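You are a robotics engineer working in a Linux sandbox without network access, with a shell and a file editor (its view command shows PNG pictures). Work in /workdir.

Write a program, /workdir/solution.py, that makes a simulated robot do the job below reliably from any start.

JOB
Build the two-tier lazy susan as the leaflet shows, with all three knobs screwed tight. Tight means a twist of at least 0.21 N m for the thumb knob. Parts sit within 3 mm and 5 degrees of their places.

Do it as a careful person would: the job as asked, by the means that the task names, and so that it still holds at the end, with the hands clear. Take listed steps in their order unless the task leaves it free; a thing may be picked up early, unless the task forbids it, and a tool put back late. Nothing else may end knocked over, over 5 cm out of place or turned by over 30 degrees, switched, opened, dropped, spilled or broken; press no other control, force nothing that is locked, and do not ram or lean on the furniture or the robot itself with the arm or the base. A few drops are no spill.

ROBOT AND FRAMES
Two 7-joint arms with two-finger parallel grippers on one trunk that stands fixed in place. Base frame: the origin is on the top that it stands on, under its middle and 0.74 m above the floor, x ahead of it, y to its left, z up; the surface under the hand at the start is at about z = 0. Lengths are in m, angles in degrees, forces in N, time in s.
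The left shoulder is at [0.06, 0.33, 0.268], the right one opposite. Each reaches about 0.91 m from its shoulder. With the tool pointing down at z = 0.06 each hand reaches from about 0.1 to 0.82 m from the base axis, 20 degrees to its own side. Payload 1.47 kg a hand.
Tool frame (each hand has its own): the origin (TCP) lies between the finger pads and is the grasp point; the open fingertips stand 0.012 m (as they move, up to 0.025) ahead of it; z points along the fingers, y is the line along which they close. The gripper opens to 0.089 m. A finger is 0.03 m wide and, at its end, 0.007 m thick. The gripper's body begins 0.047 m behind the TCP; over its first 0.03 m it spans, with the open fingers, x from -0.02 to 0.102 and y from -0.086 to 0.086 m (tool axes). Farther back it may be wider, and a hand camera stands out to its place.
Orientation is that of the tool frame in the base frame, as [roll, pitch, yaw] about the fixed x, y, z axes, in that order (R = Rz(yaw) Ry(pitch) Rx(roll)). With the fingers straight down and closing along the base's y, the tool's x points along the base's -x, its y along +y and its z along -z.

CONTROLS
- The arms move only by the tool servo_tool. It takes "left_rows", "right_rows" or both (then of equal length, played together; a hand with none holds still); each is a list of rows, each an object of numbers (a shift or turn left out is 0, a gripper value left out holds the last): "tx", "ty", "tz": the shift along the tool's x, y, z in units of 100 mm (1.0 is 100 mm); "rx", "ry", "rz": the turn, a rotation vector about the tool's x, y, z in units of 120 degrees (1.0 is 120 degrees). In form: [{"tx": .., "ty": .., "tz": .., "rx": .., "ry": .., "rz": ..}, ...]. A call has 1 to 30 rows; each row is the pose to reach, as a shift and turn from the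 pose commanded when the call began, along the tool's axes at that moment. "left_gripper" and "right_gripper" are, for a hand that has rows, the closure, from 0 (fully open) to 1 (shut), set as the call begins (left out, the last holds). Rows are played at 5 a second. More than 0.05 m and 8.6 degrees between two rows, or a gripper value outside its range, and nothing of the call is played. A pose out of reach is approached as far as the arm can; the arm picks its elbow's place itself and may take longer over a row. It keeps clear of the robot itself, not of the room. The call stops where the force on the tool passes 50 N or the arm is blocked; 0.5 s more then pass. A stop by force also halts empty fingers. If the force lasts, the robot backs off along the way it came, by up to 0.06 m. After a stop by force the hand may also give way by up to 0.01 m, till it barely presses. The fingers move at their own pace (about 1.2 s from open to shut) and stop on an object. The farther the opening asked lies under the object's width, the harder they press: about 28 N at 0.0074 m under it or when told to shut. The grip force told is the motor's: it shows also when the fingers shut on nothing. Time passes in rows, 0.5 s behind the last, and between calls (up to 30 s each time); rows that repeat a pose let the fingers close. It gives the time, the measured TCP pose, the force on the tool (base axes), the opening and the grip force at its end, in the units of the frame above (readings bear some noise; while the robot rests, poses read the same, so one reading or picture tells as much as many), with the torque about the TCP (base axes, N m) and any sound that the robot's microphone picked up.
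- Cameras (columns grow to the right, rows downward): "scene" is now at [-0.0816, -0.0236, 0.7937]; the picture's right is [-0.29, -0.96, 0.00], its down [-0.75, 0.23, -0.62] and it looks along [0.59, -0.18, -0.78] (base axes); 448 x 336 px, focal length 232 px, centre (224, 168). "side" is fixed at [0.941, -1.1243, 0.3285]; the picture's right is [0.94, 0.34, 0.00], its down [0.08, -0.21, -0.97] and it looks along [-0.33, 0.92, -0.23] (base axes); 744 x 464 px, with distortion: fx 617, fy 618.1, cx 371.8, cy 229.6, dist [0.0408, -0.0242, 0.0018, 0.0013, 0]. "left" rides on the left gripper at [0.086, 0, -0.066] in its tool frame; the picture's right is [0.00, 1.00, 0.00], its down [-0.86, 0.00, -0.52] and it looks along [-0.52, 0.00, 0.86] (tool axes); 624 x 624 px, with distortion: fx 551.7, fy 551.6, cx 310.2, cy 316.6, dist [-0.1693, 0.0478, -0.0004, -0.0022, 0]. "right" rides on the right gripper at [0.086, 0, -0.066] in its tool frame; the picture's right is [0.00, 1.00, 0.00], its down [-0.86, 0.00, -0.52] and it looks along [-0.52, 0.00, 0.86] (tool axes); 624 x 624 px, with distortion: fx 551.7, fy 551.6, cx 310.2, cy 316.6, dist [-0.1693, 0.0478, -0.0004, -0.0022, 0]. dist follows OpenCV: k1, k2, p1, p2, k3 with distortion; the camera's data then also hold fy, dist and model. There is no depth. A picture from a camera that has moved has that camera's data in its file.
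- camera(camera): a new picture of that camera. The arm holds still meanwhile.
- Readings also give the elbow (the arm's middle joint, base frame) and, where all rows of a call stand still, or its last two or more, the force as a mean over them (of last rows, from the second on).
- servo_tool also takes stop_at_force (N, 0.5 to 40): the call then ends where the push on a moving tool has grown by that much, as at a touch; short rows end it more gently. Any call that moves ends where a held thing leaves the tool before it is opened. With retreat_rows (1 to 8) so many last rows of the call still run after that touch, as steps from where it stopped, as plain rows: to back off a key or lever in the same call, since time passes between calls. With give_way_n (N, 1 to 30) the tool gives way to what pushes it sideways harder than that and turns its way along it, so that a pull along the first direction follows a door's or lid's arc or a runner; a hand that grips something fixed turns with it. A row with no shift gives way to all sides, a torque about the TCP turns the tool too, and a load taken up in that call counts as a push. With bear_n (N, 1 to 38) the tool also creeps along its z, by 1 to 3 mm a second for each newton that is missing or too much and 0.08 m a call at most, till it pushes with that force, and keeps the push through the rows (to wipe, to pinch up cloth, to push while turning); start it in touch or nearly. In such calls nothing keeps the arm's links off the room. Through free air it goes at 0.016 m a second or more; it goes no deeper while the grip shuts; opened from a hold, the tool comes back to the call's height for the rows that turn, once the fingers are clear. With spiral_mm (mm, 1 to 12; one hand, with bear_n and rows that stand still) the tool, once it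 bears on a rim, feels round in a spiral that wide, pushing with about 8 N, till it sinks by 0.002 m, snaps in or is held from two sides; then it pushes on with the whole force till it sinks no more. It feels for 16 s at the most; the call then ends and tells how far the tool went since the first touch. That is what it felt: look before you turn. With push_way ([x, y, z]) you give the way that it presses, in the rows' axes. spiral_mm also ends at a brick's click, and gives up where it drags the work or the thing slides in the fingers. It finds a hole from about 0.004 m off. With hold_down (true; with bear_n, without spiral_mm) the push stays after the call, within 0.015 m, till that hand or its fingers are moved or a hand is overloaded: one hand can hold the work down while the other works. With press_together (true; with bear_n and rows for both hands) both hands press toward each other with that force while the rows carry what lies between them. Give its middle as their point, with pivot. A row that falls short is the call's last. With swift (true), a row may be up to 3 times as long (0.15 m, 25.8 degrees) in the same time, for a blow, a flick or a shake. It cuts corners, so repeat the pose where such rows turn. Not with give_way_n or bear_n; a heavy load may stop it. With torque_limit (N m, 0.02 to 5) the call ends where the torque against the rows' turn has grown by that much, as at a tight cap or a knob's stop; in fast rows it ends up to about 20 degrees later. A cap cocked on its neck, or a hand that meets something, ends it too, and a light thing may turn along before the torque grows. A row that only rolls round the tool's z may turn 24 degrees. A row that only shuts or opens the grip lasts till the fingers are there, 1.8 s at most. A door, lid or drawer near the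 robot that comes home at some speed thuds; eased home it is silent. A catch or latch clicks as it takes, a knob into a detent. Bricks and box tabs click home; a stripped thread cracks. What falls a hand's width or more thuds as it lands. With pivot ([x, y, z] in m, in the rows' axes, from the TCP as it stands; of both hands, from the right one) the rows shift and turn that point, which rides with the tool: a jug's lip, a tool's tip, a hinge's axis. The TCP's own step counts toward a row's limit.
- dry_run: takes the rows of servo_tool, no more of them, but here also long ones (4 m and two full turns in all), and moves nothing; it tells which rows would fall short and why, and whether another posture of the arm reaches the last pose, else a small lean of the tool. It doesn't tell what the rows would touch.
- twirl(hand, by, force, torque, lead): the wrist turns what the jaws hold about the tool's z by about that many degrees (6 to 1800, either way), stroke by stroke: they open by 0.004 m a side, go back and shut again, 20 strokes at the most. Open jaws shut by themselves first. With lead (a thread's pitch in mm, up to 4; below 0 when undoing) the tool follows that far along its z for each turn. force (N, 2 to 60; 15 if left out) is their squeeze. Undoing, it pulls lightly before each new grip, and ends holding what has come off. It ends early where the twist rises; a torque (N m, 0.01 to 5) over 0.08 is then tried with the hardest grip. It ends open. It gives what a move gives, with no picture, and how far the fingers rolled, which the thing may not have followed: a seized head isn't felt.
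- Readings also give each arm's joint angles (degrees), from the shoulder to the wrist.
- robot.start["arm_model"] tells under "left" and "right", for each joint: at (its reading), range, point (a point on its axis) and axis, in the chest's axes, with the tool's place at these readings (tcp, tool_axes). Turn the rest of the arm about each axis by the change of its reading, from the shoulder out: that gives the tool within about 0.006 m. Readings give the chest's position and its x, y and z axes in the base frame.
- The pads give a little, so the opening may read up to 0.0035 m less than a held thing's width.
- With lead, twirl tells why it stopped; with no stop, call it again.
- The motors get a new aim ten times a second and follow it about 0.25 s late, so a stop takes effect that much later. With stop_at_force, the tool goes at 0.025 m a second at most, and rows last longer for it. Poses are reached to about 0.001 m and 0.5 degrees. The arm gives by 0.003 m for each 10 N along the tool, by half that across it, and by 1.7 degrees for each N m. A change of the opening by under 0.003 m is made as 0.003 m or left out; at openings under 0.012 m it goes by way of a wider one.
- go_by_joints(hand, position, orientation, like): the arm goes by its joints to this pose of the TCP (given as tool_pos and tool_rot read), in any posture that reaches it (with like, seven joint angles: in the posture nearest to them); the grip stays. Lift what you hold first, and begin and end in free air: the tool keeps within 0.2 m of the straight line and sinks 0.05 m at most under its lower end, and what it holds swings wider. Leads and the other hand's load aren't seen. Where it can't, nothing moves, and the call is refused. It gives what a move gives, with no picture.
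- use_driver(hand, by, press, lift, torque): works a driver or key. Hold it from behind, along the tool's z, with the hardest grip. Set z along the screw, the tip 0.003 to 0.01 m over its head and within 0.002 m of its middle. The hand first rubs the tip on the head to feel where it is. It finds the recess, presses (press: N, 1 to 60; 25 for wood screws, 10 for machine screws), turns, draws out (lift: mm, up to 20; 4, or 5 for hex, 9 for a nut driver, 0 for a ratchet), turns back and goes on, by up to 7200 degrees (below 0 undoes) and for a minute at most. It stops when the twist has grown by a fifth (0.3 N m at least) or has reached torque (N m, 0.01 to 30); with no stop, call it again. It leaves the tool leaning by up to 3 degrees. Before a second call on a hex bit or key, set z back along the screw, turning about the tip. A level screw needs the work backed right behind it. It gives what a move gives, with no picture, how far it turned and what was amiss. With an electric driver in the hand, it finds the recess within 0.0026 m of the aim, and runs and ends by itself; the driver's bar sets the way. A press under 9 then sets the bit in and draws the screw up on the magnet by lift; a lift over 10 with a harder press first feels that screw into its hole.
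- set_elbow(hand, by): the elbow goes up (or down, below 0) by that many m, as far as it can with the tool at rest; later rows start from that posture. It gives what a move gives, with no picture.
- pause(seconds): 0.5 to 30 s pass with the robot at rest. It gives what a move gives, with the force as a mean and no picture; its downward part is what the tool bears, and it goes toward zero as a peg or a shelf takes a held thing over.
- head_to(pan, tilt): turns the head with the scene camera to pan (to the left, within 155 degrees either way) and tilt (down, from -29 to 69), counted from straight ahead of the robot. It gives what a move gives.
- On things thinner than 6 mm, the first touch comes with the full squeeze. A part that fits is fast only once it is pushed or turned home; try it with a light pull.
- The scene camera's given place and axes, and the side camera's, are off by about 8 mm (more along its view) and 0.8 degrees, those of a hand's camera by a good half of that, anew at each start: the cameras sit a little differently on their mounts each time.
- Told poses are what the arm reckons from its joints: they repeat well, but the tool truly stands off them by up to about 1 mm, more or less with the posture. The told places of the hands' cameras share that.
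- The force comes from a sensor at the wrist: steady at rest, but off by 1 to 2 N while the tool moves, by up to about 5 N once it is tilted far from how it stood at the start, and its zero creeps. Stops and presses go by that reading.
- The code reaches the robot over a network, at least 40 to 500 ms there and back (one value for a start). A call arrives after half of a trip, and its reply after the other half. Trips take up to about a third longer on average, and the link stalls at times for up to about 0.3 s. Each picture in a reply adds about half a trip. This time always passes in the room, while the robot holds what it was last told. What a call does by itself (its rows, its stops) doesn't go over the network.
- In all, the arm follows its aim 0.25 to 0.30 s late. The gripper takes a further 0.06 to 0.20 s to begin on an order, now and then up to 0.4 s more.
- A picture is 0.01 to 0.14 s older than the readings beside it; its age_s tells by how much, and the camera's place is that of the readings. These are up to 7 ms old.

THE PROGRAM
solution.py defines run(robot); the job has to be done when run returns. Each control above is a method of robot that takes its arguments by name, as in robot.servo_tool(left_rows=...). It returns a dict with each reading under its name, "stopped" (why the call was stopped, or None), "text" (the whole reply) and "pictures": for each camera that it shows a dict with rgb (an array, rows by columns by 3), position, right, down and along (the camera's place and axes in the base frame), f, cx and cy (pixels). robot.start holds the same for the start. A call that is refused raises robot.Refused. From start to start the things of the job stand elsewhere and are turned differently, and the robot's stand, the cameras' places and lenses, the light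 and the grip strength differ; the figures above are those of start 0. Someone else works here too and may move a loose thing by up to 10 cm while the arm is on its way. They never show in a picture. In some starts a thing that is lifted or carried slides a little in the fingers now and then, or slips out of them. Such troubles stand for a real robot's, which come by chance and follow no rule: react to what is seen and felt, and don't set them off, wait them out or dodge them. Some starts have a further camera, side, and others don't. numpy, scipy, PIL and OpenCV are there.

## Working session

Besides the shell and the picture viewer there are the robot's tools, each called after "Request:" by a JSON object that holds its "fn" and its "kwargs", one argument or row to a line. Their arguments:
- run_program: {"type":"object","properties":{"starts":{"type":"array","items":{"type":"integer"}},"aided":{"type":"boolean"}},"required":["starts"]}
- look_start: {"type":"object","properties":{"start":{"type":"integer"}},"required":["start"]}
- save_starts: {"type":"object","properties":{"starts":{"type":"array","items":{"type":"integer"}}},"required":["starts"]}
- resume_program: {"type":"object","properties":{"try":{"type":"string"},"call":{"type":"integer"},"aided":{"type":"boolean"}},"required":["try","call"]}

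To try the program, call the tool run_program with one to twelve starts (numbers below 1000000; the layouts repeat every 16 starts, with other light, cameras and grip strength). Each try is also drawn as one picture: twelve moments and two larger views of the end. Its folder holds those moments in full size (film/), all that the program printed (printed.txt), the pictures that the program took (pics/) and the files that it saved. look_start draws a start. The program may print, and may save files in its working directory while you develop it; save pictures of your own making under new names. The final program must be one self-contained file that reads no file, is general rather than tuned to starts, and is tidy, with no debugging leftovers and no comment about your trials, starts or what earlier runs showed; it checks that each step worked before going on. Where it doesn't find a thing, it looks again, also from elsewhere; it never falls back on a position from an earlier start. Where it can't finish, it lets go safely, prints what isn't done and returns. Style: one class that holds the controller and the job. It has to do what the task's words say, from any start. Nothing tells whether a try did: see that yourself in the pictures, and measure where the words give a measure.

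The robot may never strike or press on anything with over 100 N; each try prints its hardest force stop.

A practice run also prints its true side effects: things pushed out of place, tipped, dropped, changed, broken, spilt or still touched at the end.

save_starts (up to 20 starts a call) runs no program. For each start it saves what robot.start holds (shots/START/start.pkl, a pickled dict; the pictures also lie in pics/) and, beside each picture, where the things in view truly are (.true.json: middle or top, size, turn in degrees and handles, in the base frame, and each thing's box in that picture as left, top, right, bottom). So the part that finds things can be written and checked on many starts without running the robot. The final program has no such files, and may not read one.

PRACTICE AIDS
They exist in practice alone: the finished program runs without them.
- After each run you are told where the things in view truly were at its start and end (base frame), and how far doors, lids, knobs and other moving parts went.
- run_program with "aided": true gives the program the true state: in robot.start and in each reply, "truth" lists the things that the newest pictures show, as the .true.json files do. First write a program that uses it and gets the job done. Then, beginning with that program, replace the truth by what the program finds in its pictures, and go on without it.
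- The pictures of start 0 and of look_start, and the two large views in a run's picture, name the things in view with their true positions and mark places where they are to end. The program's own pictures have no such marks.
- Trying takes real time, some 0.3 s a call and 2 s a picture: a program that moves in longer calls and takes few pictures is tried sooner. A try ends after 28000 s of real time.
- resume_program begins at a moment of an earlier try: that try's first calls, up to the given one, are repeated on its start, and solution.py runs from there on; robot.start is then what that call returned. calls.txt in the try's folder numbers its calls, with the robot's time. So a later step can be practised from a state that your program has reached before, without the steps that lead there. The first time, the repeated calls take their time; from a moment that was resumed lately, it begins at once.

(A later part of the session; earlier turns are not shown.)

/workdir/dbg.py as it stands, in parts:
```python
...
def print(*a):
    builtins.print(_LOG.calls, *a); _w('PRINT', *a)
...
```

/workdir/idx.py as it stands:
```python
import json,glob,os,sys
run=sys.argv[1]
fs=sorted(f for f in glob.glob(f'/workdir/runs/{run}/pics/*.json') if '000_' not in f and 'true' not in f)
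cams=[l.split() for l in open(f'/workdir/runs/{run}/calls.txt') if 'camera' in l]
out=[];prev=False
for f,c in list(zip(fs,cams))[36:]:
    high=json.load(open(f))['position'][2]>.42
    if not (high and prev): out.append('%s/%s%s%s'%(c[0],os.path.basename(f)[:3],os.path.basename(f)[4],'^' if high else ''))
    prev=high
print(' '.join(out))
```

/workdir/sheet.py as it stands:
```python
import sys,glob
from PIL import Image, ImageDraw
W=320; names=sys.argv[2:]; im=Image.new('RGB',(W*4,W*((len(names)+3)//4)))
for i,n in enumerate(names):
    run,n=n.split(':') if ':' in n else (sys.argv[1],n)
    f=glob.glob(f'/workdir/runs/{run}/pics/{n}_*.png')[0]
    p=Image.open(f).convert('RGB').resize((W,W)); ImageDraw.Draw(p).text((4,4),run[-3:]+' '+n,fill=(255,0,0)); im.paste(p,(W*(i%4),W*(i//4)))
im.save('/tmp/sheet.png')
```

View /workdir/runs/041_start148/film.png

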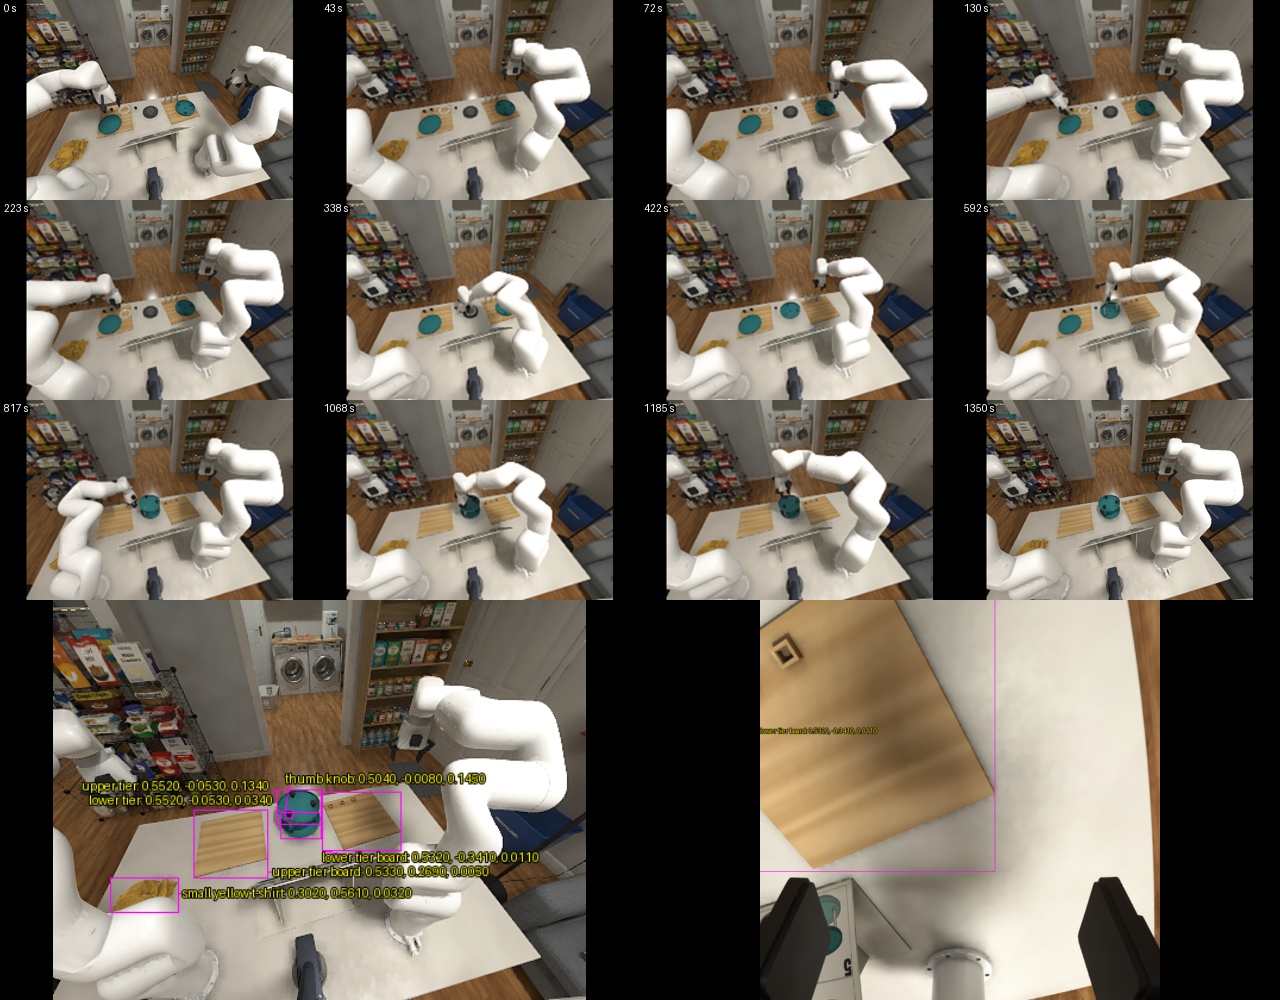

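```bash
cd /workdir && for s in 148 154 152; do echo == $s; python3 idx.py 041_start$s; done; python3 - <<'E'
import glob
from PIL import Image, ImageDraw
W=320; im=Image.new('RGB',(W*4,W*3))
for i,s in enumerate(range(147,159)):
    f=sorted(glob.glob(f'/workdir/runs/041_start{s}/pics/*.png'))[-1]
    p=Image.open(f).convert('RGB').resize((W,W)); ImageDraw.Draw(p).text((4,4),str(s),fill=(255,0,0)); im.paste(p,(W*(i%4),W*(i//4)))
im.save('/tmp/ends.png')
E
```

```text
== 148
108/132r^ 111/136r 113/138r 118/144r 120/146r 126/153r 129/156r 131/158r 139/167r 141/169r 146/175r 148/177r 154/184r 157/187r 159/189r 167/198r 169/200r 174/206r 176/208r 182/214r 185/218r 187/220r 195/228r 197/231r 200/234r 202/236r 204/238r 210/245r 213/248r 215/250r 223/259r 225/261r 228/264r 230/266r 236/273r 239/276r 241/278r 249/287r 251/289r 256/294l 258/296l 263/302l 265/304l 271/310l 274/313l 276/315l 284/324l 286/326l 289/329l 291/331l 297/338l 300/341l 302/343l 310/351l 312/354l 315/357l 317/359l 323/365l 326/368l 328/370l 336/379l 338/381l 341/384l 343/386l 349/392l 352/396l 354/398l 362/406l 364/408l 369/414r 371/416r 374/419r 455/503r 457/505r 460/508r 521/572r 523/574r 526/577r 590/643r 592/645r
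== 154
123/151r 125/153r 131/160r 137/167r^ 161/193l 163/195l 168/201r 170/203r 173/206r 175/208r 181/215r 184/218r 186/220r 194/229r 196/231r 199/234r 201/236r 207/243r 210/246r 212/248r 220/257r 222/259r 225/262r 227/264r 233/271r 236/274r 238/276r 246/285r 248/287r 251/290r 253/292r 255/294r 261/300r 265/305r 267/307r 275/315r 277/318r 280/321r 282/323r 288/329r 291/332r 293/334r 301/343r 303/345r 308/350l 310/352l 315/358l 317/360l 323/366l 326/369l 328/371l 336/380l 338/382l 341/385l 343/387l 349/393l 352/397l 354/399l 362/407l 364/409l 369/414r 371/417r 376/422r 378/424r 384/430r 387/433r 389/435r 397/444r 399/446r 402/449r 404/451r 407/454r 485/535r 487/537r 491/541r 548/600r 550/602r 553/605r 612/666r 614/668r
== 152
94/115r 96/117r 98/119r 100/122r 103/126r 105/128r 110/134l 112/136l 117/142l 119/144l 125/151l 128/154l 130/156l 138/165l 140/167l 145/173r 147/175r 150/178r 152/181r 158/187r 161/190r 163/192r 171/201r 173/203r 176/207r 178/209r 180/211r 186/217r 189/221r 191/223r 199/231r 201/234r 204/237r 206/239r 212/245r 215/249r 217/251r 225/259r 227/262r 230/265r 232/267r 238/273r 241/276r 243/279r 251/287r 253/289r 258/295r^ 282/320l 284/322l 289/327l 291/329l 297/336l 300/339l 302/341l 310/349l 312/351l 317/357l 319/359l 325/365l 328/368l 330/370l 338/379l 340/381l 345/386l 347/388l 353/394l 356/398l 358/400l 366/408l 368/410l 373/415r 375/418r 380/423r 382/425r 388/431r 391/434r 393/436r 401/445r 403/447r 406/450r 408/452r 412/456r 460/506r 462/508r 465/511r 528/577r 530/579r 533/582r 620/671r 622/673r
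```

View /tmp/ends.png

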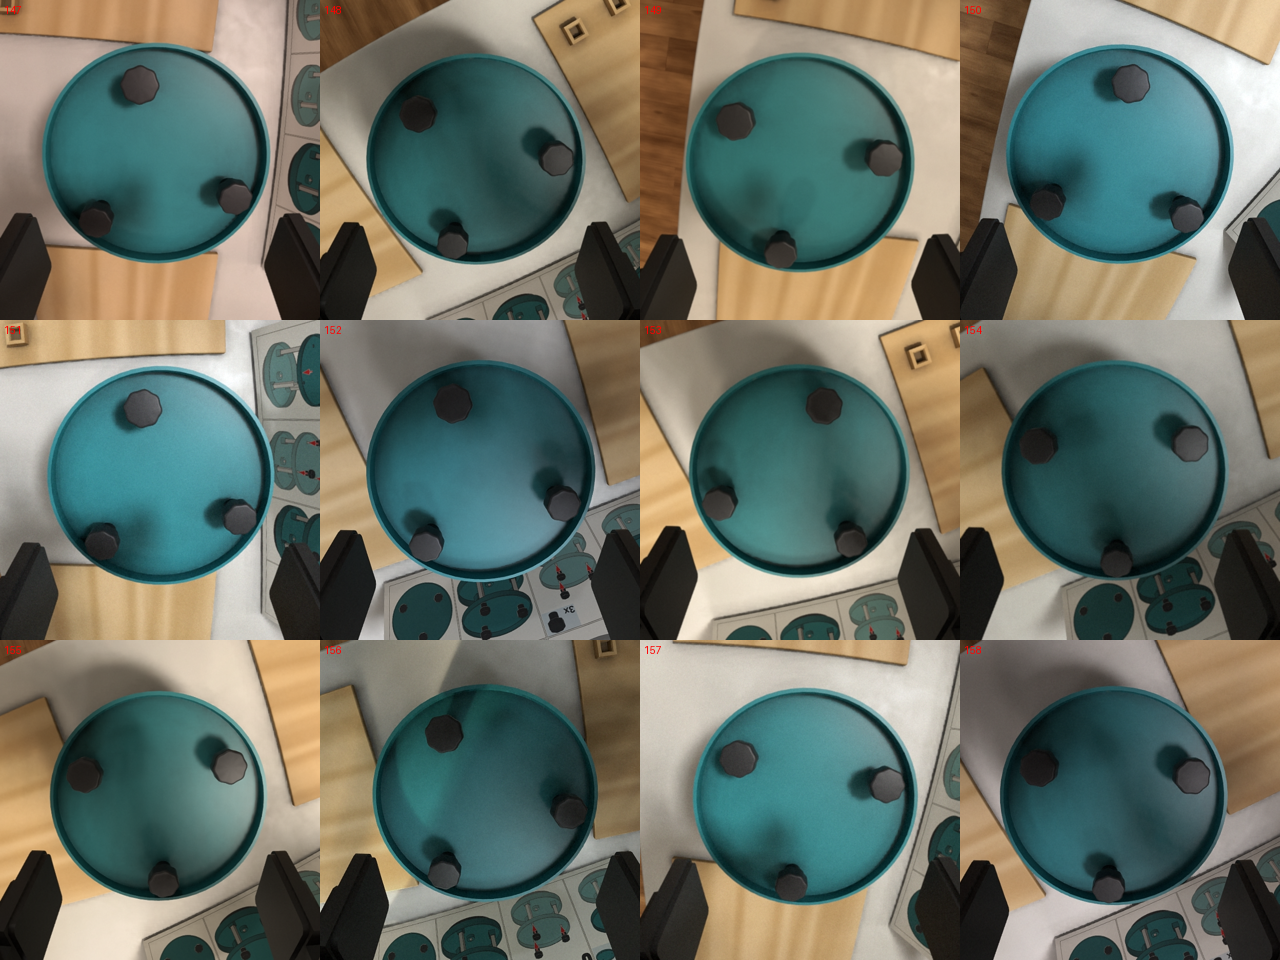

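```bash
cd /workdir && ls runs/041_start148/pics | grep png | sed -n '28,50p' | tr '\n' ' '; echo; python3 - <<'E'
import glob,os
a=[os.path.basename(f)[:3] for f in sorted(glob.glob('/workdir/runs/041_start148/pics/*.png')) if '000_' not in f]
print(a[22:38])
E
python3 sheet.py 041_start154 041_start154:151 041_start154:153 041_start154:160 041_start154:167 041_start154:201 041_start154:203 041_start154:206 041_start154:208 $(python3 - <<'E'
import glob,os
a=[os.path.basename(f)[:3] for f in sorted(glob.glob('/workdir/runs/041_start148/pics/*.png')) if '000_' not in f]
print(' '.join('041_start148:'+n for n in a[24:32]))
E
)
```

```text
086_left.png 092_left.png 094_left.png 101_left.png 109_left.png 111_left.png 113_left.png 116_left.png 118_left.png 123_right.png 126_right.png 128_right.png 130_right.png 132_right.png 136_right.png 138_right.png 144_right.png 146_right.png 153_right.png 156_right.png 158_right.png 167_right.png 169_right.png 
['083', '086', '092', '094', '101', '109', '111', '113', '116', '118', '123', '126', '128', '130', '132', '136']
```

View /tmp/sheet.png

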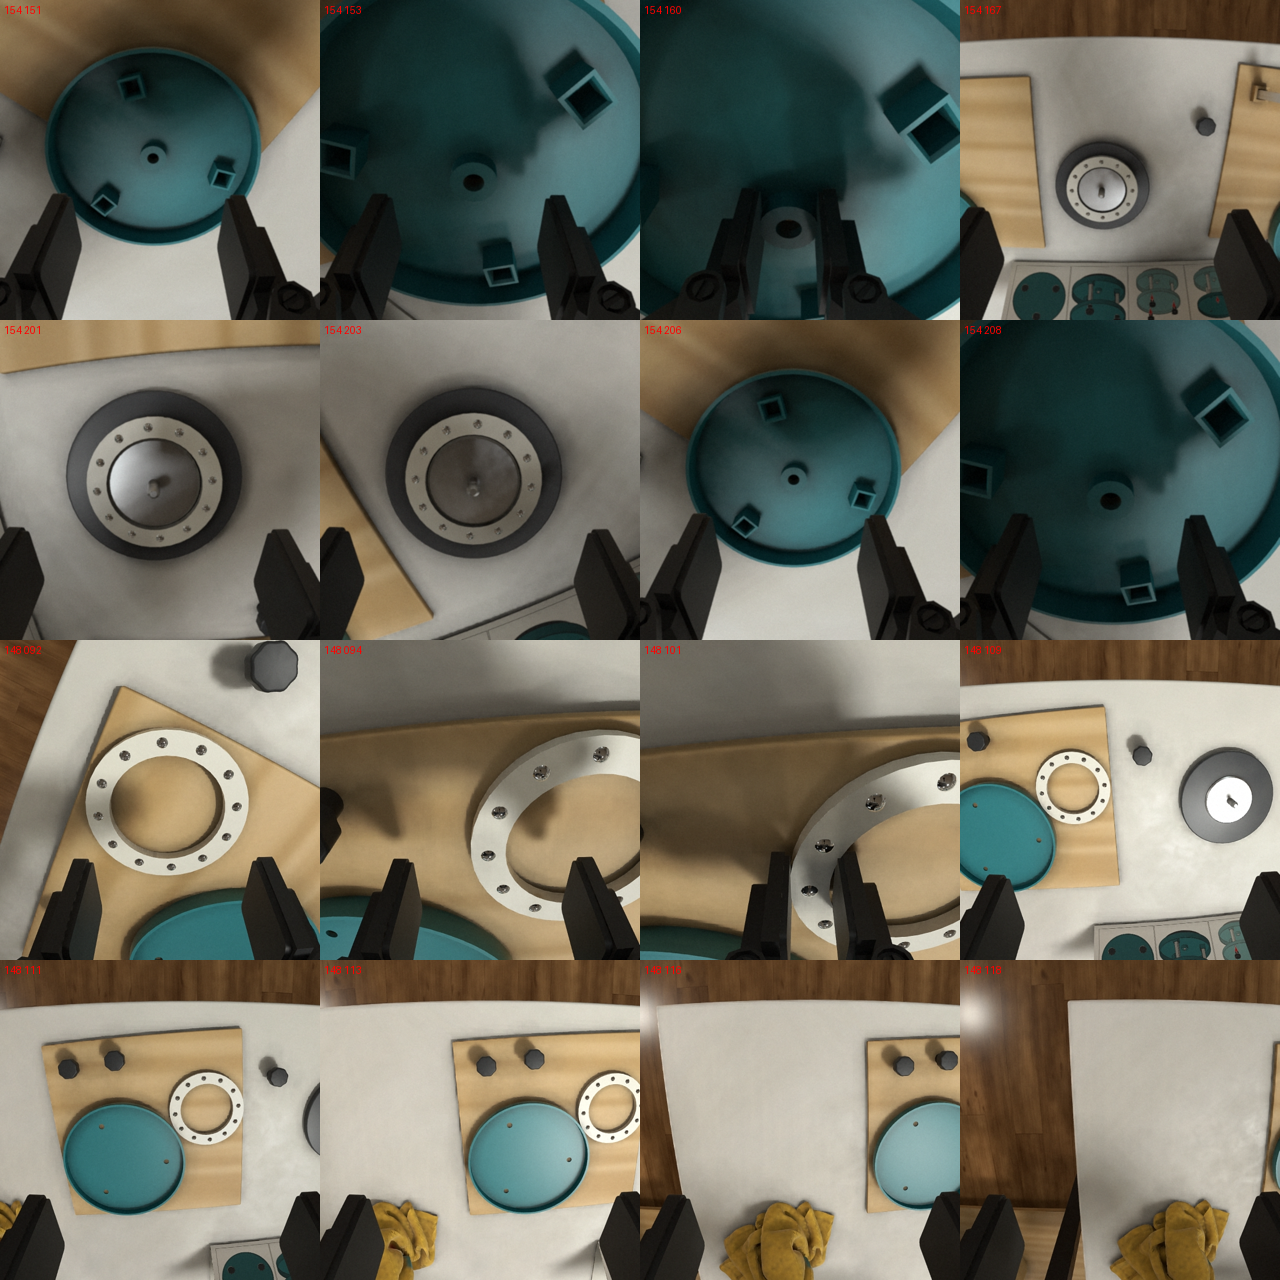

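```bash
cd /workdir && cmp solution.py runs/041_start158/solution.py && echo "identical to the program that was run"; grep -n "^import\|^from\|^class\|^def run" solution.py; grep -n "open(\|pickle\|truth\|\.save\|imwrite\|print(" solution.py; grep -n "#" solution.py | grep -v "# ---" | head; wc -l solution.py; sed -n 1,12p solution.py
```

```text
identical to the program that was run
6:from collections import namedtuple
7:from contextlib import suppress
8:from functools import lru_cache
9:from itertools import product
10:from types import SimpleNamespace
12:import cv2
13:import numpy as np
14:from numpy.linalg import inv, norm
15:from scipy.optimize import least_squares
16:from scipy.spatial import Delaunay
17:from scipy.spatial.transform import Rotation
945:class LazySusanBuilder:
1813:def run(robot):
1793:                print(f"Setback: {trouble}")
1810:        print("Not done: " + "; ".join(step[0] for step in steps) if steps else "The lazy susan is built.")
1814 solution.py
"""Builds the two-tier lazy susan: ball ring, lower tier, three posts, upper tier, three knobs.

Parts are found by fitting their edges to the hand cameras' pictures. Poses are 4 x 4
matrices in the base frame; a part's own frame has its origin at the middle of its foot.
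"""
from collections import namedtuple
from contextlib import suppress
from functools import lru_cache
from itertools import product
from types import SimpleNamespace

import cv2
```

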